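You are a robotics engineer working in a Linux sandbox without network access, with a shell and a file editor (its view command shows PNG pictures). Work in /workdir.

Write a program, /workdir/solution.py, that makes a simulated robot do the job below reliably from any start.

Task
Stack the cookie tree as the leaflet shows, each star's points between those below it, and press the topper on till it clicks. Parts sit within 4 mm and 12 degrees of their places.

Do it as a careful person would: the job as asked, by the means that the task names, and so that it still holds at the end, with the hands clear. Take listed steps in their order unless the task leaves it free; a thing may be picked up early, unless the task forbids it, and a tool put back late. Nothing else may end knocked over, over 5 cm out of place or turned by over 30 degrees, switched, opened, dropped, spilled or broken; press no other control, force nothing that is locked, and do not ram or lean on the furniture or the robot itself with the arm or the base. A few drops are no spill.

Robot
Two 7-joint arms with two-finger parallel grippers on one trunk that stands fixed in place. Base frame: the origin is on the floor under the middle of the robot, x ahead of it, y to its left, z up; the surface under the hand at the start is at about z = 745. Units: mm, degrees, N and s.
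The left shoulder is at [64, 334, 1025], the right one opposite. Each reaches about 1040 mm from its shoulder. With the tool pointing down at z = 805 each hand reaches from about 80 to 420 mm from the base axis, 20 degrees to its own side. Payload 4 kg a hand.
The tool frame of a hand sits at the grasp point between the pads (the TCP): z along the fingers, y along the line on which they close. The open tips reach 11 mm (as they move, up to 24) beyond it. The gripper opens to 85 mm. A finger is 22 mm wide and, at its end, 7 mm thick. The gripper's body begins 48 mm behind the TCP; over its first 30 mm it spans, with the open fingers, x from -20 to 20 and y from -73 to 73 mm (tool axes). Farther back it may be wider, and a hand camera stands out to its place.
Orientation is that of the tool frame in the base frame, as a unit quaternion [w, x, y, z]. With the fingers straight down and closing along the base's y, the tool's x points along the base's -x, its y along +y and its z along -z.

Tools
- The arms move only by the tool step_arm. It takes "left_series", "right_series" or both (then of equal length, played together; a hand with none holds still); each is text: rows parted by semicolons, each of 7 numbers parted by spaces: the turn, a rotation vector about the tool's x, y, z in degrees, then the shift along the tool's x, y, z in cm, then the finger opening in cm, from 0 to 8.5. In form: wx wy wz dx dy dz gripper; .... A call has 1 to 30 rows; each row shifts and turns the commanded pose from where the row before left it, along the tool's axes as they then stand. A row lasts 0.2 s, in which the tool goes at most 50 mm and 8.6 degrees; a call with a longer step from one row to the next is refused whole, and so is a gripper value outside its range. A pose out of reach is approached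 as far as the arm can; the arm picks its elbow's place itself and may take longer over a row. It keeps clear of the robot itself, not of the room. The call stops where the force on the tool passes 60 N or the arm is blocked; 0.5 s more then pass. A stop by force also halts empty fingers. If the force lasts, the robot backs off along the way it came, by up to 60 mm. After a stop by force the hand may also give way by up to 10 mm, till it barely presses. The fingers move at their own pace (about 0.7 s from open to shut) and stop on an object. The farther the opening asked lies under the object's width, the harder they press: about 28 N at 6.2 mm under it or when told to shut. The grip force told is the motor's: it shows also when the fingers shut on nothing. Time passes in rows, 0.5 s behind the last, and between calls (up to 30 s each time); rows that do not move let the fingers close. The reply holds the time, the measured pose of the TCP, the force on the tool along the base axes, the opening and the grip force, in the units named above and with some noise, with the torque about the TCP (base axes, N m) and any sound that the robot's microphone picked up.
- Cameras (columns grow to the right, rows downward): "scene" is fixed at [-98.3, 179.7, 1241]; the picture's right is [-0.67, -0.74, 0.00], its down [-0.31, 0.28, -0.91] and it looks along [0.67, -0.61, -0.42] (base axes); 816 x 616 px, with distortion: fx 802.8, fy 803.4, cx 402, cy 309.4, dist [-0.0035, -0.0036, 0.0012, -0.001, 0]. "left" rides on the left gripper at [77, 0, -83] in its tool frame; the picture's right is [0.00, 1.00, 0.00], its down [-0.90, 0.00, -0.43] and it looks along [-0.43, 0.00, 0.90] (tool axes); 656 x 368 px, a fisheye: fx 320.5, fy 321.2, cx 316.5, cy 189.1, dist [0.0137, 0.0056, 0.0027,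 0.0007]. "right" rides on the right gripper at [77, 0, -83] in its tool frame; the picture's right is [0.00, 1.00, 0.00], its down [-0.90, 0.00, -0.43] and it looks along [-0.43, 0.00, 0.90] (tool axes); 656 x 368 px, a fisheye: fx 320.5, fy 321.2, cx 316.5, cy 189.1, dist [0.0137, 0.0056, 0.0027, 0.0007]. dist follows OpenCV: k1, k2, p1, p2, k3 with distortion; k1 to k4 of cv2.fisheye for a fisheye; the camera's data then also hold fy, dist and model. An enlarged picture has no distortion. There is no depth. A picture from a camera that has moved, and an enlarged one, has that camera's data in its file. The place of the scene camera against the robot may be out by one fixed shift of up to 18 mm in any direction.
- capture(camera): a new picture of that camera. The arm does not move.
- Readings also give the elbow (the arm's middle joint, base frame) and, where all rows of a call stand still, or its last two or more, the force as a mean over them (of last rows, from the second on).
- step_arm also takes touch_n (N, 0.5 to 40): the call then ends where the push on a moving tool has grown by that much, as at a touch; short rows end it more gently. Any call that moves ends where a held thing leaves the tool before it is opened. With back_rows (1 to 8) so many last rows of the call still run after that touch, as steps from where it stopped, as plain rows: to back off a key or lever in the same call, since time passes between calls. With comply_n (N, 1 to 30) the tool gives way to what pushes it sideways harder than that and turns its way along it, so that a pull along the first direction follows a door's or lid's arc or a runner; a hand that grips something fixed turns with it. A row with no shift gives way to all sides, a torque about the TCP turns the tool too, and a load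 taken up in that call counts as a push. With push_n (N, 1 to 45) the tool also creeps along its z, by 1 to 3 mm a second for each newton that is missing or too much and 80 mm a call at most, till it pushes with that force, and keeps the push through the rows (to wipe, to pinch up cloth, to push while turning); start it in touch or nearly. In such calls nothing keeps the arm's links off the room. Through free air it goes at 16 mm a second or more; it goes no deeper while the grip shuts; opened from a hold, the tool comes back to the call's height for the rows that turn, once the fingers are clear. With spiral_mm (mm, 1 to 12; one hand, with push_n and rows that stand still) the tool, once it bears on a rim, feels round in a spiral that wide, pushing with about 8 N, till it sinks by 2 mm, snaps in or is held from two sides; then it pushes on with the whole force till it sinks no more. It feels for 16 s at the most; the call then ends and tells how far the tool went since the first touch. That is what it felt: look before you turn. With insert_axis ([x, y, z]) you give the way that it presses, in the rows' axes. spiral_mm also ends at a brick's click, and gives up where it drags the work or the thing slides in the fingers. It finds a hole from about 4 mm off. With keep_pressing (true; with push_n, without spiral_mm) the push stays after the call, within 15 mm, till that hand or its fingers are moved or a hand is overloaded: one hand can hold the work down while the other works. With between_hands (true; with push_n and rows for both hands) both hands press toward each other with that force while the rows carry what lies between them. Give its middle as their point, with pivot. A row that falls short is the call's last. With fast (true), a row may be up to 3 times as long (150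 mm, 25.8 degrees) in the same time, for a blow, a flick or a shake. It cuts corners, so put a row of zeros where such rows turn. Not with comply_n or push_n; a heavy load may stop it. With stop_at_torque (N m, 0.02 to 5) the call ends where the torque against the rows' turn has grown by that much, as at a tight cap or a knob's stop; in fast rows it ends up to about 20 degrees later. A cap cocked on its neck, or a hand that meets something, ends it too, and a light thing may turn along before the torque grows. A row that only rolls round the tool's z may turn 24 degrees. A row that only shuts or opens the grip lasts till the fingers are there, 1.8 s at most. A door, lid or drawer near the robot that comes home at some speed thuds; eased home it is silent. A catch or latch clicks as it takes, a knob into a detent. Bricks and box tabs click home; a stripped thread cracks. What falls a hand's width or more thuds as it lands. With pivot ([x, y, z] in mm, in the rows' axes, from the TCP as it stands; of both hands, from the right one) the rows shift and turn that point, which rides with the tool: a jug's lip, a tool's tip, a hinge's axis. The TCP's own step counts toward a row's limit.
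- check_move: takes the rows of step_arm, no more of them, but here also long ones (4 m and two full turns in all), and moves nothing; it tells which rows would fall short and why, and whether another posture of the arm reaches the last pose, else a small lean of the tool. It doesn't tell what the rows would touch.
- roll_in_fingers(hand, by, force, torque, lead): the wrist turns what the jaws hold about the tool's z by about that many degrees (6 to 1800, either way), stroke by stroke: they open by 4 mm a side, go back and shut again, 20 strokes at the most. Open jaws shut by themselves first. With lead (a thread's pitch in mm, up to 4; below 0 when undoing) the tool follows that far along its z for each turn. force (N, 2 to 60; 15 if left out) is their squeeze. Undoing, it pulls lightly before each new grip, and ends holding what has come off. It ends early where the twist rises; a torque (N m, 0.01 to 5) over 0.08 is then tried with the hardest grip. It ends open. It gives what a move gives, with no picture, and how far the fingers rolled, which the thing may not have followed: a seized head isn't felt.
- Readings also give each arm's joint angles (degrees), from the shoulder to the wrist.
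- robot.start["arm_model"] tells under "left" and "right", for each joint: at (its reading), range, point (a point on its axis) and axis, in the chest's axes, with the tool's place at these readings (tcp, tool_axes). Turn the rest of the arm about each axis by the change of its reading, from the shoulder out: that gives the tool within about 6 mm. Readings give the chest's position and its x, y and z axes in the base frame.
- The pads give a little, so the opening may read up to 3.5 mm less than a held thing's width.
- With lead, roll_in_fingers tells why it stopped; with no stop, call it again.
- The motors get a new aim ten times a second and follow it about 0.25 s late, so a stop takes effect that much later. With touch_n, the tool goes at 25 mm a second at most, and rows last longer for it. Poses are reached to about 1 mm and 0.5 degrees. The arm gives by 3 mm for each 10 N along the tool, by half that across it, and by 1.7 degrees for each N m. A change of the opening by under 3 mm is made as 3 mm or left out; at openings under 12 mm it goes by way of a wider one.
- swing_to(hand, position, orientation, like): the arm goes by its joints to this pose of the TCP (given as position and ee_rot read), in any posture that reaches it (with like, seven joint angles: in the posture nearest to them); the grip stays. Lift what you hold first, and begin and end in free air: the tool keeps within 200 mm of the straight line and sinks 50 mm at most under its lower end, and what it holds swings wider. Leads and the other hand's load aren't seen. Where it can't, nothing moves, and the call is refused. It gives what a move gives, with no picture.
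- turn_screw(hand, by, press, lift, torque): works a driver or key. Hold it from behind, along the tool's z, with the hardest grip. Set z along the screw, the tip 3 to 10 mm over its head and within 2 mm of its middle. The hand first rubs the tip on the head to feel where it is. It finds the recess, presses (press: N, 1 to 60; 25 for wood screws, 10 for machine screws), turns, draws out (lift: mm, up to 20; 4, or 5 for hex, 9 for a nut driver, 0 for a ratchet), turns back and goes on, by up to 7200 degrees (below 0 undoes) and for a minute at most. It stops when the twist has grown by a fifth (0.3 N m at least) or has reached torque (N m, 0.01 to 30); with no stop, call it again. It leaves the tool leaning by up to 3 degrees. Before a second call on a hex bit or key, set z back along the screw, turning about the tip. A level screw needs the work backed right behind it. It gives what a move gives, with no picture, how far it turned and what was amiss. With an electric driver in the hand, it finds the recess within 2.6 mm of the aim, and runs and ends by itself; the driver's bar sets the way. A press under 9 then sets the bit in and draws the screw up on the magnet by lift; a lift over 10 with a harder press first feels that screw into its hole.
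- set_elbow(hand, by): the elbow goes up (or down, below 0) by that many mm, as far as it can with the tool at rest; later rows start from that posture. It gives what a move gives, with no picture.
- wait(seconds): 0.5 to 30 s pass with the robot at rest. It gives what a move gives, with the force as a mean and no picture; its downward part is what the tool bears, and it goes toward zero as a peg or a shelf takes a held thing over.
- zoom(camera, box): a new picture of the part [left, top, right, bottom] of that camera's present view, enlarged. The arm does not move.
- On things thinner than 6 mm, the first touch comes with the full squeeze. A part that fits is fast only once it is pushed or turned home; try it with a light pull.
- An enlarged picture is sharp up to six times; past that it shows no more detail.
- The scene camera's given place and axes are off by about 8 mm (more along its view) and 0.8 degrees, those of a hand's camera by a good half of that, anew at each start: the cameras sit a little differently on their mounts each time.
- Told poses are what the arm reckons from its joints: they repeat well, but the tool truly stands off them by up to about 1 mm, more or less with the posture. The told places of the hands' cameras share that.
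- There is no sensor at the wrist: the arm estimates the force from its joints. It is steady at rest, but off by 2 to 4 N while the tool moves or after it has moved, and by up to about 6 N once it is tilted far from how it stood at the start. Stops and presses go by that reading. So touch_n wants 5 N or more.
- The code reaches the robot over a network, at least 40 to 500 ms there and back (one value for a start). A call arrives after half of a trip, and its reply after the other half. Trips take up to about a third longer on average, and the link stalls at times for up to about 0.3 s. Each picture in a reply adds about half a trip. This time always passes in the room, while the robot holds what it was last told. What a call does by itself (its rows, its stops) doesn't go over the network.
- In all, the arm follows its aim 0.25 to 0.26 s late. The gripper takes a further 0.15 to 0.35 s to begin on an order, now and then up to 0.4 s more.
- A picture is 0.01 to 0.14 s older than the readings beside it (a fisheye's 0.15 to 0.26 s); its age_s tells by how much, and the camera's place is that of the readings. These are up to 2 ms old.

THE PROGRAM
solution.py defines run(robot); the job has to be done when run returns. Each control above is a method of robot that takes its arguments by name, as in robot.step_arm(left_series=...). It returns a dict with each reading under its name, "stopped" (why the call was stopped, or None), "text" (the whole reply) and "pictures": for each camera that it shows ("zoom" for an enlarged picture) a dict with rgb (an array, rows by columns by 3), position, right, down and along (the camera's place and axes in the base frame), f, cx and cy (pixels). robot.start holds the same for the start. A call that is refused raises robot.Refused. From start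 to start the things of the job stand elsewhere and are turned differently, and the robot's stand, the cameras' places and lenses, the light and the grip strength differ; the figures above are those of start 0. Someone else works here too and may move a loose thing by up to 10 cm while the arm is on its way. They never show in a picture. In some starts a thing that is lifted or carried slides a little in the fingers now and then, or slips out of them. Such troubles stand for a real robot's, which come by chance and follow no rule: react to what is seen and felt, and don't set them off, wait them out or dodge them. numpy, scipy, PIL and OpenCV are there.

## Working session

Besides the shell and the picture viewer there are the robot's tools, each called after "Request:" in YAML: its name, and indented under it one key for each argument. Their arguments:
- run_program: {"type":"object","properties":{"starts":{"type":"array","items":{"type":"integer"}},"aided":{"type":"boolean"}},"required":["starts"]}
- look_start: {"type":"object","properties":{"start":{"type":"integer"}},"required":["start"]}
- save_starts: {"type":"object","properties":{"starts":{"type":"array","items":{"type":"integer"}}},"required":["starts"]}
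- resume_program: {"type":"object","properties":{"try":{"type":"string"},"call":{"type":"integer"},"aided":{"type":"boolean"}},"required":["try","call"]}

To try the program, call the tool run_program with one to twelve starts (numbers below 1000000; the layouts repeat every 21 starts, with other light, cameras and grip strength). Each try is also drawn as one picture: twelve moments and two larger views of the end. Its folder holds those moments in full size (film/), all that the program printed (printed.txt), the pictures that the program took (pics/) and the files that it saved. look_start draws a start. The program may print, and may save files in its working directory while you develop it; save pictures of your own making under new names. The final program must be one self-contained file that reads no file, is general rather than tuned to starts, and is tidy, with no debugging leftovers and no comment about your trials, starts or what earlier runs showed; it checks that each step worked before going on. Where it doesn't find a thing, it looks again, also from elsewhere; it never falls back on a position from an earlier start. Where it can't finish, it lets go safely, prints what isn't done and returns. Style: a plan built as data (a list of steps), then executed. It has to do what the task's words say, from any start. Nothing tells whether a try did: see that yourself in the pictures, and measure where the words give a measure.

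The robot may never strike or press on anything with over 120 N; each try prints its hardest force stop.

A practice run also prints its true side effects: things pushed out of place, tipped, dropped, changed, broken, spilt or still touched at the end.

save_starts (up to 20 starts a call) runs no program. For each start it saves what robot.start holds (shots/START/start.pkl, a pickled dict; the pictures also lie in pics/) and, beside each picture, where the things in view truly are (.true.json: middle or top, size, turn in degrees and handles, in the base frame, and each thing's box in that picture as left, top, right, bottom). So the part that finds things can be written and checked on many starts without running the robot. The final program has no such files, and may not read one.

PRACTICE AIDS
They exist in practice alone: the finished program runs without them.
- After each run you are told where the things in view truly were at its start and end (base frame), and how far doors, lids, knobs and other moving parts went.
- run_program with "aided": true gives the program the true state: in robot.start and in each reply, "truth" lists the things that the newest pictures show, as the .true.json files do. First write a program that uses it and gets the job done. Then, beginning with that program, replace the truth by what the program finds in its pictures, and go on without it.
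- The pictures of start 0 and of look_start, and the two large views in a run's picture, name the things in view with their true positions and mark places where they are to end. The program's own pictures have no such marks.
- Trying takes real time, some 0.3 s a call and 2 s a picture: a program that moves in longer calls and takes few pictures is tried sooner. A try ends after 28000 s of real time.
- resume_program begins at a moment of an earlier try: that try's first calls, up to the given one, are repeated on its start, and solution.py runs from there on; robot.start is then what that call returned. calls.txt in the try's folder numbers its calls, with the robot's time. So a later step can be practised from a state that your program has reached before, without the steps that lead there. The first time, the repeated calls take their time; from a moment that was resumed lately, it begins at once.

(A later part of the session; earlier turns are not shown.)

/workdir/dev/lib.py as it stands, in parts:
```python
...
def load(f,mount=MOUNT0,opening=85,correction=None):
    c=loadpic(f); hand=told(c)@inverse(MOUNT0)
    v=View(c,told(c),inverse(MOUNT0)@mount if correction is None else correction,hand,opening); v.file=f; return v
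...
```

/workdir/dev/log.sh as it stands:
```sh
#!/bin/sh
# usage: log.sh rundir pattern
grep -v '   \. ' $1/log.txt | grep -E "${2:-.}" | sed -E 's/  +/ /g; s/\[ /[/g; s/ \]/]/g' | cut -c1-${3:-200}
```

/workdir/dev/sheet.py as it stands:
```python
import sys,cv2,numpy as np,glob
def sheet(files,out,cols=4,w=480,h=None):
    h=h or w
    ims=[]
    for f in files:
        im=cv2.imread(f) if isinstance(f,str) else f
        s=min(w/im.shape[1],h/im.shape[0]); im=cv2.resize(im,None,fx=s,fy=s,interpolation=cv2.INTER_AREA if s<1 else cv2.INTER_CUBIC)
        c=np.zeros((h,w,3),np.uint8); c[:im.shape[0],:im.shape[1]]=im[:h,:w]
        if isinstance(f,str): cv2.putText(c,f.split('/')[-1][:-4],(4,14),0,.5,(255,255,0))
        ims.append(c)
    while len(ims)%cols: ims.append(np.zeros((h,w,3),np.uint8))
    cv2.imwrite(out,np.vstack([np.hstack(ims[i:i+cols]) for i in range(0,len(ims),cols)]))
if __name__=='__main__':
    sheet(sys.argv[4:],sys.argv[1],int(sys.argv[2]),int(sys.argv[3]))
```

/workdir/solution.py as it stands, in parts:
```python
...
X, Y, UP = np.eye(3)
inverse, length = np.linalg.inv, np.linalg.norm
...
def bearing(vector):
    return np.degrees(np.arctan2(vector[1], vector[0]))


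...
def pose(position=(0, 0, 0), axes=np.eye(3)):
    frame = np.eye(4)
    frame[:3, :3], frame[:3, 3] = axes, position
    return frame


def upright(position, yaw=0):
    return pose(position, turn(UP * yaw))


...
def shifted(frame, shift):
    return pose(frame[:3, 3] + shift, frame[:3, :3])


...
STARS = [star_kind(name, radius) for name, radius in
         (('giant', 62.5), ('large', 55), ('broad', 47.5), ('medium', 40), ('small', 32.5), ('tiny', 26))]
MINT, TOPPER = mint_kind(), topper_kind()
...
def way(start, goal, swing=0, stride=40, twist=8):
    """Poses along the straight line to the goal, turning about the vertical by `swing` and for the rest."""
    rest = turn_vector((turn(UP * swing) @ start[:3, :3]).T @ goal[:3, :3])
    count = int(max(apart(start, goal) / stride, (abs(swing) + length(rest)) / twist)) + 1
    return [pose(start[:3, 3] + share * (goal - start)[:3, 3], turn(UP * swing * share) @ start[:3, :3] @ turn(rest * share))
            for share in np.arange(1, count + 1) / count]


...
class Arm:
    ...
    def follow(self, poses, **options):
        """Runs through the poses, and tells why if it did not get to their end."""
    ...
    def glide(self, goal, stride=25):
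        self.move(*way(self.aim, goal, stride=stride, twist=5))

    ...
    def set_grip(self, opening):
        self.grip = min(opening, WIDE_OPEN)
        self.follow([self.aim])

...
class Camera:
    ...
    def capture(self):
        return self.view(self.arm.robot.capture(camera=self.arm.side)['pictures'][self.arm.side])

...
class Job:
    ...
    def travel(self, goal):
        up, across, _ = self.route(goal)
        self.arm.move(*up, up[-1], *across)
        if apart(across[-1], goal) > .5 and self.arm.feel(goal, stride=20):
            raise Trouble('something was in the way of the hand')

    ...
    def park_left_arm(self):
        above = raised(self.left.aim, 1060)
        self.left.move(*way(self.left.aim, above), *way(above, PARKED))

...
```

```bash
cd /workdir; dev/log.sh runs/018_start56 'TROUBLE|=====|dowel|SEATED|hold|gauge|follow|inspect|SET|grasps' 200 | sed -n 1,50p; echo; dev/log.sh runs/018_start59 'TROUBLE|=====|dowel|SEATED|CHANGE|gauge|inspect|SET|grasps' 200 | sed -n '/put on part 1,/,$p' | head -90
```

```text
[0.0 c0] ===== park the left arm (real 0)
[3.6 c1] ===== calibrate the camera (real 4)
[62.2 c28] ===== find the parts (real 82)
[71.7 c32] inspect [565.9 -218.7 754.8] ('giant star', '[568.9 -217.3 760.5] y28.2 l0.0') | giant sta [569.0, -217.0, 766.0] y-92.0 t0
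[81.6 c36] inspect [454.4 -760.1 754.8] ('large star', '[457. -758.1 760.4] y38.1 l0.0') | large sta [457.0, -758.0, 766.0] y-82.0 t0
[90.9 c40] inspect [687.4 -275.8 754.8] ('broad star', '[689. -276.1 760.6] y54.4 l0.0') | broad sta [689.0, -276.0, 766.0] y-66.0 t0
[99.8 c44] inspect [581.8 -714.3 754.8] ('medium star', '[582.9 -714.3 760.5] y4.1 l0.0') | medium st [583.0, -714.0, 766.0] y-56.0 t0
[108.4 c48] inspect [684.5 -161.9 754.8] ('small star', '[685.6 -160.7 760.9] y20.2 l0.0') | small sta [686.0, -161.0, 766.0] y-40.0 t0
[118.2 c52] inspect [565.6 -827.6 754.8] ('tiny star', '[566.1 -827.8 761.2] y30.1 l0.0') | tiny star [567.0, -828.0, 766.0] y-30.0 t0
[124.2 c56] inspect [404.9 -855.4 754.8] ('topper', '[408. -865.1 753.5] y85.3 l0.0') | gold suga [408.0, -865.0, 781.0] y-95.0 t0
[133.6 c60] inspect [489.1 -875.7 754.8] ('mint', '[485.1 -874.7 759.1] y1.5 l0.0') | ring mint [486.0, -873.0, 761.0] y18.0 t0
[146.9 c65] inspect [570.1 -111.2 754.8] ('mint', '[568.7 -112.7 759.6] y1.2 l0.0') | ring mint [569.0, -112.0, 761.0] y-38.0 t0
[156.2 c69] inspect [402.3 -507.5 745.] ('mint', '[404. -506.6 750.5] y0.6 l0.0') | ring mint [404.0, -507.0, 751.0] y111.0 t0
[164.1 c73] inspect [372.5 -371.7 745.] ('mint', '[373.3 -371.4 748.9] y2.0 l0.0') | ring mint [373.0, -371.0, 751.0] y-92.0 t0
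[173.2 c77] inspect [678.1 -630.7 745.] ('mint', '[679.2 -629.6 749.3] y0.3 l0.0') | ring mint [679.0, -629.0, 751.0] y-178.0 t0
[184.0 c81] inspect [734.4 -81. 745.] ('mint', '[734.4 -74.9 754.7] y88.7 l90.2') | ring mint [733.0, -74.0, 757.0] y179.0 t90
[184.0 c81] ===== put on part 1, the giant star (real 261)
[184.0 c81] grasps giant star 4 ('[568.9 -217.3 760.5] y88.2 l0.0', 'hand', '[594.8 -265.5 782.1] y-241.8 l160.0', 'cost', 0)
[202.4 c86] follow_up [39] 0.89 [568.9 -216.8 761.1] y88.2 l0.0 moved [-0.1 0.4 0.6] | giant sta [569.0, -217.0, 766.0] y-92.0 t0
[208.6 c89] follow_up [39, 40] 0.87 [568.7 -217. 761.1] y88.2 l0.0 moved [-0.1 -0.1 0.] | giant sta [569.0, -217.0, 766.0] y-92.0 t0
[212.7 c92] gauge 41 0.88 [0.6 0.5 -1.] [0.2 0.2 0.] vs plan [-0.1 0.3 0.4]
[215.0 c94] hold 42 [0.82] local [-0. -0. 0.] tip [-80.1 256.3 -138.1] y88.5 l0.2 | giant sta [568.0, -217.0, 786.0] y-92.0 t0
[223.8 c99] dowel 0.97 z919.5 [648.9 -471.9 919.3] hand [621.8 -521. 1001.2] y60.8 l160.1 | marble co [649.0, -472.0, 832.0] y-174.0 t0
[223.8 c100] hold 45 [0.8] local [0.1 -0. -0.4] tip [-31. 16.2 59.2] y31.2 l0.1 | giant sta [618.0, -456.0, 984.0] y-149.0 t0
[228.4 c103] hold 46 [0.78] local [0.1 -0. -0.5] tip [0.5 0.3 9.8] y31.2 l0.1 | giant sta [650.0, -472.0, 934.0] y-149.0 t0
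[233.3 c107] hold 48 [0.79] local [0.1 -0. -0.5] tip [0.3 0.2 -12.4] y31.2 l0.4 | giant sta [649.0, -472.0, 912.0] y-149.0 t0
[237.4 c109] hold 49 [0.74] local [0. -0. -0.6] tip [0.4 0.4 -58.6] y30.8 l0.3 | giant sta [649.0, -472.0, 866.0] y-149.0 t0
[241.6 c111] hold 50 [0.76] local [-0.1 -0. -0.6] tip [0.4 0.5 -104.6] y31.2 l0.3 | giant sta [649.0, -472.0, 819.0] y-149.0 t1
[245.6 c113] hold 51 [0.8] local [0.1 -0.1 -0.7] tip [0.5 0.7 -150.2] y31.3 l0.3 | giant sta [649.0, -471.0, 774.0] y-149.0 t1
[249.6 c116] SEATED giant star 52 0.80 [0.3 0.4 -0.3] dyaw 0.1 | giant sta [649.0, -471.0, 772.0] y-149.0 t0
[249.6 c116] ===== put on part 2, the mint (real 379)
[249.6 c116] grasps mint 728 ('[485.1 -874.7 759.1] y-8.5 l0.0', 'hand', '[477.2 -873.5 779.9] y-8.5 l142.0', 'cost', 0.0)
[262.7 c120] follow_up [53] 0.93 [487. -873.1 760.8] y-9.3 l0.0 moved [1.8 1.6 1.7] | ring mint [486.0, -873.0, 761.0] y18.0 t0
[268.9 c123] TROUBLE the mint is not where it was pic 54 last fit (0.2, '[478.9 -875.1 760.6] y-9.3 l1.0')
[281.4 c129] inspect [648.9 -471.9 778.1] None None
[316.2 c145] inspect [404.3 -855.4 755.1] ('topper', '[407.6 -864.3 754.2] y85.1 l0.0') | gold suga [408.0, -865.0, 781.0] y-95.0 t0
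[328.6 c149] inspect [489.9 -876.6 755.1] ('mint', '[485.4 -874.4 760.] y-1.3 l0.0') | ring mint [486.0, -873.0, 761.0] y18.0 t0
[328.6 c149] grasps mint 730 ('[485.4 -874.4 760.] y-1.3 l0.0', 'hand', '[477.4 -874.2 780.8] y-1.3 l142.0', 'cost', 0.0)
[349.0 c154] follow_up [67] 0.93 [486.8 -872.9 761.6] y-2.1 l0.0 moved [1.3 1.5 1.7] | ring mint [486.0, -873.0, 761.0] y18.0 t0
[355.4 c157] TROUBLE the mint is not where it was pic 68 last fit (0.19, '[501.8 -875.3 762.7] y-2.3 l1.1')
[368.1 c163] inspect [648.9 -471.9 778.1] None None
[408.2 c179] inspect [489.5 -875.3 754.8] ('mint', '[486.1 -873.1 759.8] y0.7 l0.0') | ring mint [486.0, -873.0, 761.0] y18.0 t0
[408.2 c179] grasps mint 728 ('[486.1 -873.1 759.8] y-9.3 l0.0', 'hand', '[478.1 -871.9 780.6] y-9.3 l142.0', 'cost', 0.0)
[420.9 c183] follow_up [79] 0.93 [486.8 -873.4 761.1] y-9.8 l0.0 moved [0.8 -0.2 1.3] | ring mint [486.0, -873.0, 761.0] y18.0 t0
[427.0 c186] TROUBLE the mint is not where it was pic 80 last fit (0.17, '[470.7 -873.5 761.7] y-9.7 l0.3')
[440.1 c192] inspect [648.9 -471.9 778.1] None None
[479.4 c208] inspect [488.3 -876.2 755.] ('mint', '[486.5 -873. 759.9] y-0.2 l0.0') | ring mint [486.0, -873.0, 761.0] y18.0 t0
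[479.4 c208] grasps mint 728 ('[486.5 -873. 759.9] y-10.2 l0.0', 'hand', '[478.6 -871.6 780.7] y-10.2 l142.0', 'cost', 0.0)
[490.9 c212] follow_up [91] 0.94 [486.8 -873. 761.1] y-10.5 l0.0 moved [0.2 0. 1.2] | ring mint [486.0, -873.0, 761.0] y18.0 t0
[497.1 c215] TROUBLE the mint is not where it was pic 92 last fit (0.17, '[475.1 -865.1 761.1] y-10.7 l2.0')

[247.9 c131] ===== put on part 1, the giant star (real 404)
[247.9 c131] grasps giant star 6 ('[529.6 -138.7 761.] y82.1 l0.0', 'hand', '[550.2 -189.5 782.7] y-247.9 l160.0', 'cost', 0)
[269.4 c141] gauge 65 0.86 [0.5 0.6 -1.] [-0. 0.1 0.2] vs plan [0.4 0.3 0.4]
[278.6 c148] dowel 0.93 z919.0 [408. -392.5 919.] hand [381.3 -441.7 1001.1] y61.1 l160.2 | marble co [408.0, -392.0, 832.0] y-178.0 t0
[278.6 c149] hold 69 [0.25, 0.71, 0.71, 0.71, 0.12] local [0.1 -0.1 -1.2] CHANGE [1.6 -0.1 3.6] [0.1 4.1 0.] tip [-31.7 15.9 55.5] y31.1 l4.1 | giant sta [377.0, -376.0, 980.0] y-149.0 t4
[299.3 c165] SEATED giant star 76 0.76 [-0.6 -0.7 -0.] dyaw 0.2 | giant sta [408.0, -393.0, 772.0] y-148.0 t0
[299.3 c165] ===== put on part 2, the mint (real 502)
[299.3 c165] grasps mint 501 ('[726.9 -344.9 750.9] y49.4 l0.0', 'hand', '[721.7 -351. 771.7] y49.4 l142.0', 'cost', 0.0)
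[318.4 c175] gauge 79 0.93 [0. 0. 0.] [-0.3 0.3 -0.] vs plan [0.8 0.3 0.]
[327.4 c182] dowel 0.96 z919.2 [407.8 -391.8 919.1] hand [408.4 -399.9 1006.4] y-268.7 l142.1 | marble co [408.0, -392.0, 832.0] y-178.0 t0
[347.1 c199] SEATED mint 90 0.84 [0.5 0.4 0.1] dyaw 0.0 | ring mint [409.0, -393.0, 784.0] y6.0 t0
[347.1 c199] ===== put on part 3, the large star (real 618)
[347.1 c199] grasps large star 4 ('[567.7 -658.5 761.2] y-17.4 l0.0', 'hand', '[520. -669.1 784.5] y12.6 l160.0', 'cost', 0)
[365.1 c209] gauge 93 0.92 [0.7 0.9 -0.4] [0.1 -0.1 0.2] vs plan [-0.2 0.1 -0.4]
[374.4 c216] dowel 0.96 z919.1 [407.8 -391.8 919.1] hand [409.2 -440.6 1002.3] y-268.5 l160.3 | marble co [408.0, -392.0, 832.0] y-178.0 t0
[392.3 c231] SEATED large star 103 0.83 [0.6 -0.6 0.1] dyaw -0.5 | large sta [409.0, -393.0, 795.0] y1.0 t0
[392.3 c231] ===== put on part 4, the mint (real 765)
[392.3 c231] grasps mint 388 ('[637.8 -374.1 749.4] y69.9 l0.0', 'hand', '[635.1 -381.6 770.2] y69.9 l142.0', 'cost', 0.0)
[410.6 c241] gauge 106 0.92 [0. 0. 0.] [-0.3 0.1 -0.1] vs plan [-0.7 0.4 0.3]
[419.0 c248] dowel 0.95 z919.0 [408.4 -391.5 919.] hand [403.9 -399.7 1005.7] y61.0 l141.9 | marble co [408.0, -392.0, 832.0] y-178.0 t0
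[436.8 c263] SEATED mint 116 0.84 [0.9 0.2 0.1] dyaw 0.1 | ring mint [409.0, -393.0, 807.0] y-64.0 t0
[436.8 c263] ===== put on part 5, the broad star (real 898)
[436.8 c263] grasps broad star 3 ('[643. -210.6 760.9] y48.1 l0.0', 'hand', '[634.2 -252.6 785.6] y78.1 l160.0', 'cost', 0)
[453.2 c273] gauge 119 0.90 [0.3 0.7 -0.9] [-0.5 0.1 -0.] vs plan [-0.2 0.4 0.2]
[462.1 c280] dowel 0.93 z920.1 [407.9 -392.6 919.5] hand [387.7 -429.3 1003.9] y60.6 l160.2 | marble co [408.0, -392.0, 832.0] y-178.0 t0
[462.1 c281] hold 123 [0.29, 0.76, 0.76, 0.76, 0.26] local [-0.1 0. -1.1] CHANGE [1.7 0.1 2.7] [-0. 4.5 -0.2] tip [-30.5 17.5 55.8] y31.3 l4.5 | broad sta [378.0, -375.0, 981.0] y-88.0 t5
[479.0 c295] SEATED broad star 129 0.80 [-0.3 -1.1 0.] dyaw 0.4 | broad sta [408.0, -393.0, 818.0] y-89.0 t0
[479.0 c295] ===== put on part 6, the mint (real 1025)
[479.0 c295] grasps mint 230 ('[589.6 -445.1 749.8] y68.1 l0.0', 'hand', '[586.6 -452.5 770.6] y68.1 l142.0', 'cost', 0.0)
[496.6 c305] gauge 132 0.86 [0. 0. 0.] [-0.3 0.6 1.] vs plan [-0.5 0.3 0.]
[504.5 c312] dowel 0.96 z919.4 [407.8 -391.9 919.2] hand [408. -401.1 1006.] y-266.3 l141.6 | marble co [408.0, -392.0, 832.0] y-178.0 t0
[520.7 c327] SEATED mint 142 0.84 [0.5 0.2 0.2] dyaw -0.5 | ring mint [409.0, -392.0, 830.0] y27.0 t0
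[520.7 c327] ===== put on part 7, the medium star (real 1169)
[520.7 c327] grasps medium star 2 ('[690.1 -604.1 760.7] y8.6 l0.0', 'hand', '[661.3 -627. 786.5] y38.6 l160.0', 'cost', 0)
[538.2 c337] gauge 145 0.89 [0.6 0.8 -0.7] [0. 0.1 0.1] vs plan [0.4 0.7 0.9]
[547.2 c344] dowel 0.97 z919.1 [407.7 -392.2 919.] hand [408.9 -428.6 1005.9] y-269.6 l160.0 | marble co [408.0, -392.0, 832.0] y-178.0 t0
[562.8 c359] SEATED medium star 155 0.84 [-0.7 0.8 0.2] dyaw 0.2 | marble co [408.0, -392.0, 832.0] y-178.0 t0
[562.8 c359] ===== put on part 8, the mint (real 1278)
[562.8 c359] grasps mint 61 ('[793.1 -737.6 750.9] y-10.5 l0.0', 'hand', '[785.2 -736.2 771.7] y-10.5 l142.0', 'cost', 0.0)
[582.5 c369] gauge 158 0.92 [0. 0. 0.] [0.1 0.6 -0.] vs plan [0.3 0.3 0.2]
[593.1 c376] dowel 0.95 z918.7 [408.2 -391.6 918.8] hand [404.1 -399.2 1006.2] y61.2 l142.1 | marble co [408.0, -392.0, 832.0] y-178.0 t0
[607.1 c389] SEATED mint 167 0.85 [0.7 0.7 0.3] dyaw -0.1 | ring mint [409.0, -392.0, 853.0] y-163.0 t0
[607.1 c389] ===== put on part 9, the small star (real 1373)
[607.1 c389] grasps small star 4 ('[652.3 -95.6 760.8] y14.1 l0.0', 'hand', '[630.4 -116.9 787.4] y44.1 l160.0', 'cost', 0)
[624.4 c399] gauge 170 0.88 [0.7 0.9 -0.5] [-0.1 0.3 0.2] vs plan [-0.3 0.1 0.1]
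[634.2 c406] dowel 0.96 z918.8 [408.1 -392.3 918.9] hand [393.7 -418.9 1005.4] y61.8 l159.9 | marble co [408.0, -392.0, 832.0] y-178.0 t0
[647.4 c419] SEATED small star 179 0.82 [0.4 -0.2 -0.3] dyaw 0.9 | ring mint [409.0, -392.0, 852.0] y-163.0 t0
[647.4 c419] ===== put on part 10, the mint (real 1516)
[647.4 c419] grasps mint 48 ('[770.2 -144.8 748.9] y-20.9 l0.0', 'hand', '[762.7 -141.9 769.7] y-20.9 l142.0', 'cost', 0.0)
[672.8 c430] gauge 182 0.94 [0. 0. 0.] [0.1 0.2 0.1] vs plan [0.4 0.3 -0.5]
[692.4 c439] dowel 0.96 z919.6 [407.6 -391.9 919.3] hand [408.5 -399.7 1005.6] y-267.9 l141.7 | marble co [408.0, -392.0, 832.0] y-178.0 t0
[702.3 c449] hold 190 [0.66, 0.39, 0.75, 0.42, 0.4] local [0.6 0.3 0.3] CHANGE [-0.6 0.3 0.1] [0.1 2.1 -0.1] tip [-0.1 1.3 -43.4] y-267.6 l1.9 | ring mint [409.0, -392.0, 875.0] y-23.0 t0
[705.6 c452] SEATED mint 191 0.84 [0.7 1.2 0.1] dyaw -0.1 | ring mint [409.0, -392.0, 875.0] y-22.0 t0
[705.6 c452] ===== put on part 11, the tiny star (real 1752)
[705.6 c452] grasps tiny star 2 ('[681.8 -718.1 761.2] y-25.7 l0.0', 'hand', '[656.8 -720. 788.4] y4.3 l160.0', 'cost', 0)
[724.2 c462] gauge 194 0.93 [0.9 1. -0.9] [0. 0.2 0.1] vs plan [-0. -0.1 0.2]
[728.0 c466] TROUBLE stopped in row 6 (right hand): the held thing left the tool; the commanded pose is now the measured one pic 195 last fit (0.83, '[682.9 -718.9 781.6] y-26.1 l0.3')
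[741.4 c474] inspect [407.6 -391.9 881.3] None None
[772.6 c490] inspect [687.7 -720.9 761.] ('tiny star', '[689.4 -720.1 760.3] y14.1 l0.0') | tiny star [689.0, -719.0, 766.0] y-46.0 t0
[782.5 c495] inspect [646. -282.9 754.7] None None
[789.4 c499] inspect [599.5 -9.3 745.] ('mint', '[598.1 1.6 755.6] y-269.1 l90.3') | ring mint [598.0, 1.0, 757.0] y-178.0 t90
[789.4 c499] grasps tiny star 2 ('[689.4 -720.1 760.3] y-45.9 l0.0', 'hand', '[665.2 -713.2 787.5] y-15.9 l160.0', 'cost', 0)
[810.5 c509] gauge 212 0.94 [1. 1. -0.1] [0. -0.4 0.2] vs plan [-0.4 0.1 -0.7]
[815.2 c513] TROUBLE stopped in row 10 (right hand): the held thing left the tool; the commanded pose is now the measured one pic 213 last fit (0.88, '[690.2 -719.4 780.8] y-46.4 l0.2')
[825.4 c521] inspect [407.6 -391.9 881.3] None None
[853.6 c537] inspect [586.3 -640.4 754.8] None None
[859.7 c541] inspect [434.8 -248.1 745.] None None
[867.6 c545] inspect [426.9 -374.2 767.] None None
[874.0 c550] inspect [414.7 -298.7 745.] None None
[882.9 c554] inspect [565.3 -273.8 754.7] None None
[890.8 c558] inspect [599.7 -9.5 745.] ('mint', '[598.4 0.9 755.5] y-269.3 l90.4') | ring mint [598.0, 1.0, 757.0] y-178.0 t90
[890.8 c558] grasps tiny star 0 []
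[890.8 c558] TROUBLE no tiny star was found that the hand can take pic 233 last fit (0.58, '[598.7 1.5 755.3] y-245.4 l32.3')
[900.8 c564] inspect [397.6 -406.6 881.] None None
[930.3 c580] inspect [588.3 -635. 754.7] None None
[937.8 c584] inspect [384.5 -33.9 745.] None None
[943.1 c588] inspect [453.6 -247. 754.8] None None
[947.7 c592] inspect [444.2 -372.4 823.3] None None
[952.3 c596] inspect [427.9 -296.6 745.] None None
[959.3 c600] inspect [379.3 -406.9 823.3] None None
[968.9 c604] inspect [444.8 -432.9 766.7] None None
[976.2 c608] inspect [561.2 -273.9 754.8] None None
[985.0 c612] inspect [619.9 -659.8 754.7] None None
[993.0 c616] inspect [498.7 -469.1 745.] None None
[1000.2 c620] inspect [613.6 -632.4 754.7] None None
[1008.2 c624] inspect [443.9 -350.6 766.7] None None
[1017.4 c628] inspect [568.5 -781.5 754.7] None None
[1025.8 c632] inspect [541.9 -530.5 754.7] None None
[1035.1 c636] inspect [710.6 -572.5 754.7] None None
[1044.9 c641] inspect [602.2 -10.3 745.] ('mint', '[597.1 0.2 757.8] y-268.7 l90.6') | ring mint [598.0, 1.0, 757.0] y-178.0 t90
```

```bash
cd /workdir && grep -E 'c(46[0-9]|50[6-9]|51[0-4])\]' runs/018_start59/log.txt | cut -c1-230; grep -E 'c(14[0-6]|27[2-8])\]' runs/018_start59/log.txt | cut -c1-200;  python3 dev/sheet.py /tmp/s.png 4 390 runs/018_start56/o{053,054,068,080}.jpg runs/018_start59/o{194,195,212,213}.jpg
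```

```text
[ 722.0 c460]    . step_arm 4 {'touch_n': 6} [657.7, -720.0, 788.1] F [0.4, 0.2, -0.8] op 43.5 0.1 q [-28, 61, 26, 62, -47, 54, -110]  
[ 724.2 c461]    . step_arm 1  [657.5, -720.6, 788.6] F [1.2, -0.4, -0.2] op 27.6 20.2 q [-28, 61, 26, 62, -47, 53, -110]  
[ 724.2 c462] gauge 194 0.93 [ 0.9  1.  -0.9] [0.  0.2 0.1] vs plan [-0.  -0.1  0.2]
[ 725.9 c463]    . step_arm 4  [657.4, -720.6, 809.0] F [0.3, -0.2, -1.1] op 27.6 20.0 q [-28, 59, 27, 61, -46, 55, -111]  
[ 725.9 c464] hold 195 [0.83] local [ 0.1  0.  -0.1] tip [ 275.1 -327.  -137.6] y-26.2 l0.2 | tiny star [684.0, -719.0, 787.0] y-26.0 t0
[ 728.0 c466]    . step_arm 25  [657.0, -721.1, 934.7] F [-0.1, 1.1, -0.1] op 20.9 0.2 q [-28, 52, 30, 52, -41, 70, -120]  STOP stopped in row 6 (right hand): the held thing left the tool; the commanded pose is now the measured on
[ 728.0 c466] TROUBLE stopped in row 6 (right hand): the held thing left the tool; the commanded pose is now the measured one pic 195 last fit (0.83, '[ 682.9 -718.9  781.6] y-26.1 l0.3')
[ 729.2 c467]    . step_arm 1  [657.0, -721.0, 934.6] F [0.7, 1.4, 0.2] op 44.0 0.0 q [-28, 52, 30, 52, -41, 70, -120]  
[ 730.8 c468]    . step_arm 5  [648.3, -721.7, 970.4] F [0.1, 1.6, -0.7] op 44.0 0.1 q [-28, 50, 30, 50, -40, 74, -121]  
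[ 731.6 c469]    . step_arm 1  [647.9, -722.0, 981.3] F [-1.2, -0.7, -1.2] op 44.0 0.0 q [-28, 50, 31, 48, -40, 75, -122]  
[ 806.8 c506] follow_up [210, 211] 0.95 [ 689.7 -719.   761. ] y-46.0 l0.0 moved [0.1 0.5 0.1] | tiny star [689.0, -719.0, 766.0] y-46.0 t0
[ 808.4 c507]    . step_arm 3 {'touch_n': 6} [665.2, -712.3, 787.0] F [-0.2, 1.0, -0.2] op 43.5 0.1 q [-24, 59, 25, 67, -41, 44, -135]  
[ 810.5 c508]    . step_arm 1  [665.2, -712.3, 787.3] F [-0.2, 0.9, -0.1] op 27.6 19.8 q [-24, 59, 25, 67, -41, 44, -135]  
[ 810.5 c509] gauge 212 0.94 [ 1.   1.  -0.1] [ 0.  -0.4  0.2] vs plan [-0.4  0.1 -0.7]
[ 812.2 c510]    . step_arm 4  [665.9, -712.3, 807.4] F [-0.9, 0.4, -0.8] op 27.6 19.9 q [-23, 57, 26, 66, -40, 46, -136]  
[ 812.2 c511] hold 213 [0.88] local [ 0.  -0.  -0.1] tip [ 282.6 -327.4 -138.3] y-46.4 l0.2 | tiny star [690.0, -719.0, 787.0] y-46.0 t0
[ 815.2 c513]    . step_arm 25  [640.2, -684.4, 970.0] F [-0.8, 0.7, 0.7] op 20.9 0.1 q [-21, 43, 30, 64, -34, 62, -138] thud STOP stopped in row 10 (right hand): the held thing left the tool; the commanded pose is now the measure
[ 815.2 c513] TROUBLE stopped in row 10 (right hand): the held thing left the tool; the commanded pose is now the measured one pic 213 last fit (0.88, '[ 690.2 -719.4  780.8] y-46.4 l0.2')
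[ 816.6 c514]    . step_arm 1  [639.9, -684.7, 970.1] F [0.9, 0.9, 0.7] op 43.5 0.1 q [-21, 43, 30, 64, -34, 62, -138]  
[ 269.4 c140]    . step_arm 1  [551.1, -189.2, 783.4] F [0.0, -0.9, 1.0] op 63.6 19.0 q [-3, 50, -13, 87, -12, 50, -65]  
[ 269.4 c141] gauge 65 0.86 [ 0.5  0.6 -1. ] [-0.   0.1  0.2] vs plan [0.4 0.3 0.4]
[ 271.1 c142]    . step_arm 4  [551.3, -189.5, 803.4] F [-0.1, -0.6, 1.9] op 63.6 18.5 q [-3, 48, -13, 87, -12, 52, -66]  
[ 271.1 c143] hold 66 [0.84] local [ 0.   0.  -0.1] tip [ 123.2  255.  -137.5] y82.3 l0.3 | giant sta [531.0, -139.0, 786.0] y-98.0 t0
[ 276.5 c145]    . step_arm 22  [410.8, -458.2, 1001.2] F [0.8, -0.2, -1.3] op 63.6 18.8 q [-33, 13, 5, 104, -22, 68, -72]  
[ 453.2 c272]    . step_arm 1  [634.8, -251.7, 785.7] F [0.3, 0.0, 1.4] op 48.9 19.5 q [-5, 51, -4, 83, -23, 46, -83]  
[ 453.2 c273] gauge 119 0.90 [ 0.3  0.7 -0.9] [-0.5  0.1 -0. ] vs plan [-0.2  0.4  0.2]
[ 454.9 c274]    . step_arm 4  [635.1, -252.2, 805.9] F [-0.6, -1.3, -0.4] op 48.9 20.1 q [-5, 49, -4, 82, -23, 48, -84]  
[ 454.9 c275] hold 120 [0.88] local [ 0.1  0.  -0. ] tip [ 235.   181.6 -138. ] y48.5 l0.3 | broad sta [644.0, -210.0, 787.0] y-71.0 t0
[ 460.1 c277]    . step_arm 21  [417.4, -446.3, 1003.2] F [0.4, -0.4, -0.4] op 48.9 20.0 q [-29, 12, 7, 105, -23, 67, -74]  
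```

View /tmp/s.png

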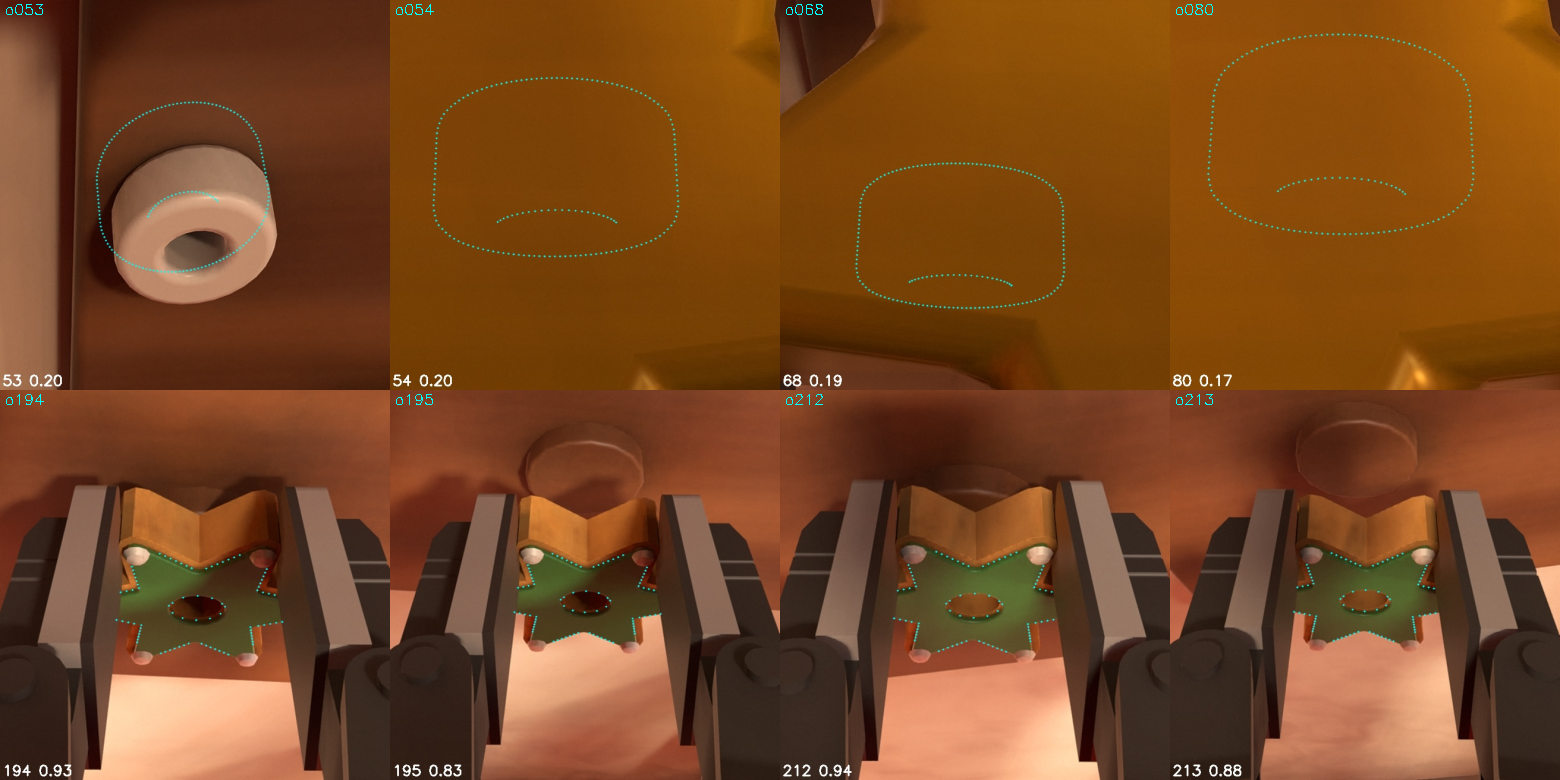

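```bash
cd /workdir && cat > dev/exp_slip.py <<'EOF'
def run(robot):
    np.set_printoptions(precision=1, suppress=True, linewidth=200)
    job=Job(robot); arm=job.arm; f=open('log.txt','w')
    job.park_left_arm()
    def truth(name,near):
        T=[t for t in robot.capture(camera='right')['truth'] if name in t['name']]
        return min(T,key=lambda t:length(np.array(t['centre'])-near)) if T else None
    T0=robot.start['truth']
    mint=min([t for t in T0 if 'mint' in t['name'] and t['tilt']<3],key=lambda t:length(np.array(t['centre'])-[560,-450,751]))
    st=[t for t in T0 if 'marble' in t['name']][0]['centre']
    job.scene.tip=np.array([st[0],st[1],919.]); job.scene.leaflet=pose((1100,0,745))
    items=[('tiny',STARS[5],12),('mint',MINT,10),('medium',STARS[3],8)]
    for name,kind,n in items:
        t=mint if name=='mint' else [t for t in T0 if name in t['name']][0]
        home=np.array(t['centre'],float); grip=kind.grips[0]; first=True
        for k in range(n):
            c=np.array(t['centre'],float)
            if kind is MINT: fr=upright(c,bearing(c-np.array(st))+180 if length((c-st)[:2])<170 else 30); fr=upright(c,bearing(np.array(st)-c) if length((c-st)[:2])<170 else 30)
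            else: fr=upright(c-UP*5,t['yaw']+60*round((-15-t['yaw'])/60))
            hand=fr@grip.hand; arm.grip=grip.width+15
            if first: job.travel(shifted(hand,UP*50)); first=False
            else: arm.glide(shifted(hand,UP*20))
            arm.glide(hand,stride=10); arm.set_grip(grip.width-grip.squeeze); op=arm.opening
            up=shifted(hand,UP*45); side=shifted(up,-hand[:3,1]*30); arm.sounds=''
            stop=arm.follow(way(hand,up,stride=10)+way(up,side,stride=8)+way(side,up,stride=8)+way(up,side,stride=8)+way(side,up,stride=8)+[up])
            t2=truth(name,c+UP*45)
            print(name,k,'op',op,arm.opening,'stop',stop and stop[:60],arm.sounds,'moved',t2 and np.array(t2['centre'])-c-(arm.hand-hand)[:3,3],t2 and (t2['tilt'],t2['yaw']-t['yaw']),file=f,flush=True)
            if not stop: arm.follow(way(arm.aim,shifted(hand,UP*.5),stride=10))
            arm.set_grip(grip.width+15); arm.glide(shifted(arm.aim,UP*25))
            t=truth(name,c)
            if t is None or t['tilt']>5: print('lost',t,file=f,flush=True); break
EOF
cat src/*.py dev/exp_slip.py > solution.py; python3 -c "
import pickle; d=pickle.load(open('shots/17/start.pkl','rb')); print(d.keys())"
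```

```text
dict_keys(['stopped', 'text', 'time_s', 'left_position', 'left_ee_rot', 'left_wrist_force', 'left_moment', 'left_opening', 'left_grip_force', 'left_joint angles', 'left_elbow', 'right_position', 'right_ee_rot', 'right_wrist_force', 'right_moment', 'right_opening', 'right_grip_force', 'right_joint angles', 'right_elbow', 'chest position', 'chest axes', 'pictures', 'arm_model'])
```

Request:
run_program:
  starts: [59,42]
  aided: true

```text
start 59: the program ran to its end; ended at 355 s after 218 calls; force stops 0; side effects: none; picture: runs/019_start59/film.png
truly, at the start (base frame, mm): marble cookie stand middle [408.0, -392.0, 832.0], turned -178.0 degrees; giant star cookie middle [530.0, -139.0, 766.0], turned -98.0 degrees; ring mint middle [590.0, -444.0, 751.0], turned -7.0 degrees; large star cookie middle [569.0, -658.0, 766.0], turned -77.0 degrees; ring mint middle [598.0, 1.0, 757.0], turned -178.0 degrees; broad star cookie middle [644.0, -210.0, 766.0], turned -72.0 degrees; ring mint middle [768.0, -142.0, 751.0], turned -138.0 degrees; medium star cookie middle [691.0, -604.0, 766.0], turned -51.0 degrees; ring mint middle [638.0, -373.0, 751.0], turned -54.0 degrees; small star cookie middle [653.0, -95.0, 766.0], turned -46.0 degrees; ring mint middle [727.0, -344.0, 751.0], turned -35.0 degrees; tiny star cookie middle [683.0, -719.0, 766.0], turned -25.0 degrees; ring mint middle [794.0, -737.0, 751.0], turned 124.0 degrees; gold sugar topper middle [528.0, -768.0, 781.0], turned -90.0 degrees; pale cooling board middle [584.0, -151.0, 753.0], turned -98.0 degrees; dark cooling board middle [624.0, -654.0, 753.0], turned -90.0 degrees
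truly, at the end (base frame, mm): marble cookie stand middle [408.0, -392.0, 832.0], turned -178.0 degrees; giant star cookie middle [530.0, -139.0, 766.0], turned -98.0 degrees; ring mint middle [590.0, -450.0, 751.0], turned 7.0 degrees; large star cookie middle [569.0, -658.0, 766.0], turned -77.0 degrees; ring mint middle [598.0, 1.0, 757.0], turned -178.0 degrees; broad star cookie middle [644.0, -210.0, 766.0], turned -72.0 degrees; ring mint middle [768.0, -142.0, 751.0], turned -138.0 degrees; medium star cookie middle [693.0, -625.0, 765.0], turned -57.0 degrees; ring mint middle [638.0, -373.0, 751.0], turned -54.0 degrees; small star cookie middle [653.0, -95.0, 766.0], turned -46.0 degrees; ring mint middle [727.0, -344.0, 751.0], turned -35.0 degrees; tiny star cookie middle [664.0, -721.0, 765.0], turned -6.0 degrees; ring mint middle [794.0, -737.0, 751.0], turned 124.0 degrees; gold sugar topper middle [528.0, -768.0, 781.0], turned -90.0 degrees; dark cooling board middle [624.0, -654.0, 753.0], turned -90.0 degrees; cookie tree leaflet middle [882.0, -421.0, 878.0], turned -89.0 degrees

start 42: the program ran to its end; ended at 468 s after 275 calls; force stops 0; side effects: none; picture: runs/019_start42/film.png
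truly, at the start (base frame, mm): marble cookie stand middle [621.0, -436.0, 832.0], turned 2.0 degrees; giant star cookie middle [572.0, -190.0, 766.0], turned -90.0 degrees; ring mint middle [514.0, -390.0, 751.0], turned 92.0 degrees; large star cookie middle [572.0, -680.0, 766.0], turned -77.0 degrees; ring mint middle [448.0, -482.0, 751.0], turned 142.0 degrees; broad star cookie middle [694.0, -245.0, 766.0], turned -64.0 degrees; ring mint middle [472.0, -24.0, 751.0], turned 108.0 degrees; medium star cookie middle [694.0, -625.0, 766.0], turned -51.0 degrees; ring mint middle [554.0, -862.0, 751.0], turned -73.0 degrees; small star cookie middle [687.0, -130.0, 766.0], turned -38.0 degrees; ring mint middle [379.0, -664.0, 751.0], turned 99.0 degrees; tiny star cookie middle [687.0, -740.0, 766.0], turned -25.0 degrees; ring mint middle [798.0, -780.0, 751.0], turned -16.0 degrees; gold sugar topper middle [532.0, -790.0, 781.0], turned -90.0 degrees; pale cooling board middle [627.0, -195.0, 753.0], turned -90.0 degrees
truly, at the end (base frame, mm): marble cookie stand middle [621.0, -436.0, 832.0], turned 2.0 degrees; giant star cookie middle [572.0, -190.0, 766.0], turned -90.0 degrees; ring mint middle [487.0, -400.0, 751.0], turned 97.0 degrees; large star cookie middle [572.0, -680.0, 766.0], turned -77.0 degrees; ring mint middle [448.0, -482.0, 751.0], turned 142.0 degrees; broad star cookie middle [694.0, -245.0, 766.0], turned -64.0 degrees; ring mint middle [472.0, -24.0, 751.0], turned 108.0 degrees; medium star cookie middle [695.0, -622.0, 766.0], turned -46.0 degrees; ring mint middle [554.0, -862.0, 751.0], turned -73.0 degrees; small star cookie middle [687.0, -130.0, 766.0], turned -38.0 degrees; ring mint middle [379.0, -664.0, 751.0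], turned 99.0 degrees; tiny star cookie middle [691.0, -744.0, 766.0], turned -11.0 degrees; ring mint middle [798.0, -780.0, 751.0], turned -16.0 degrees; gold sugar topper middle [532.0, -790.0, 781.0], turned -90.0 degrees; dark cooling board middle [627.0, -675.0, 753.0], turned -90.0 degrees; cookie tree leaflet middle [878.0, -450.0, 878.0], turned -88.0 degrees
```

```bash
cd /workdir; ls; ls runs | tail -20; wc -l src/*.py dev/hooks.py dev/exp_slip.py; cat build.sh
```

```text
build.sh
dev
pics
runs
shots
show.py
solution.py
src
src_v16
start0
011_start18
011_start19
011_start2
011_start26
011_start3
011_start35
011_start38
011_start7
012_start2
013_start2
014_start0
014_start9
015_start0
016_start42
016_start51
017_start51
018_start56
018_start59
019_start42
019_start59
  113 src/a_geometry.py
  267 src/b_shapes.py
  272 src/c_vision.py
  119 src/d_detect.py
  156 src/e_arm.py
  125 src/f_scene.py
  409 src/g_job.py
  100 dev/hooks.py
   31 dev/exp_slip.py
 1592 total
#!/bin/sh
cd /workdir; if [ "$1" = final ]; then cat src/*.py > solution.py; else cat src/*.py dev/hooks.py > solution.py; fi
python3 -c "import solution" && wc -l solution.py
```

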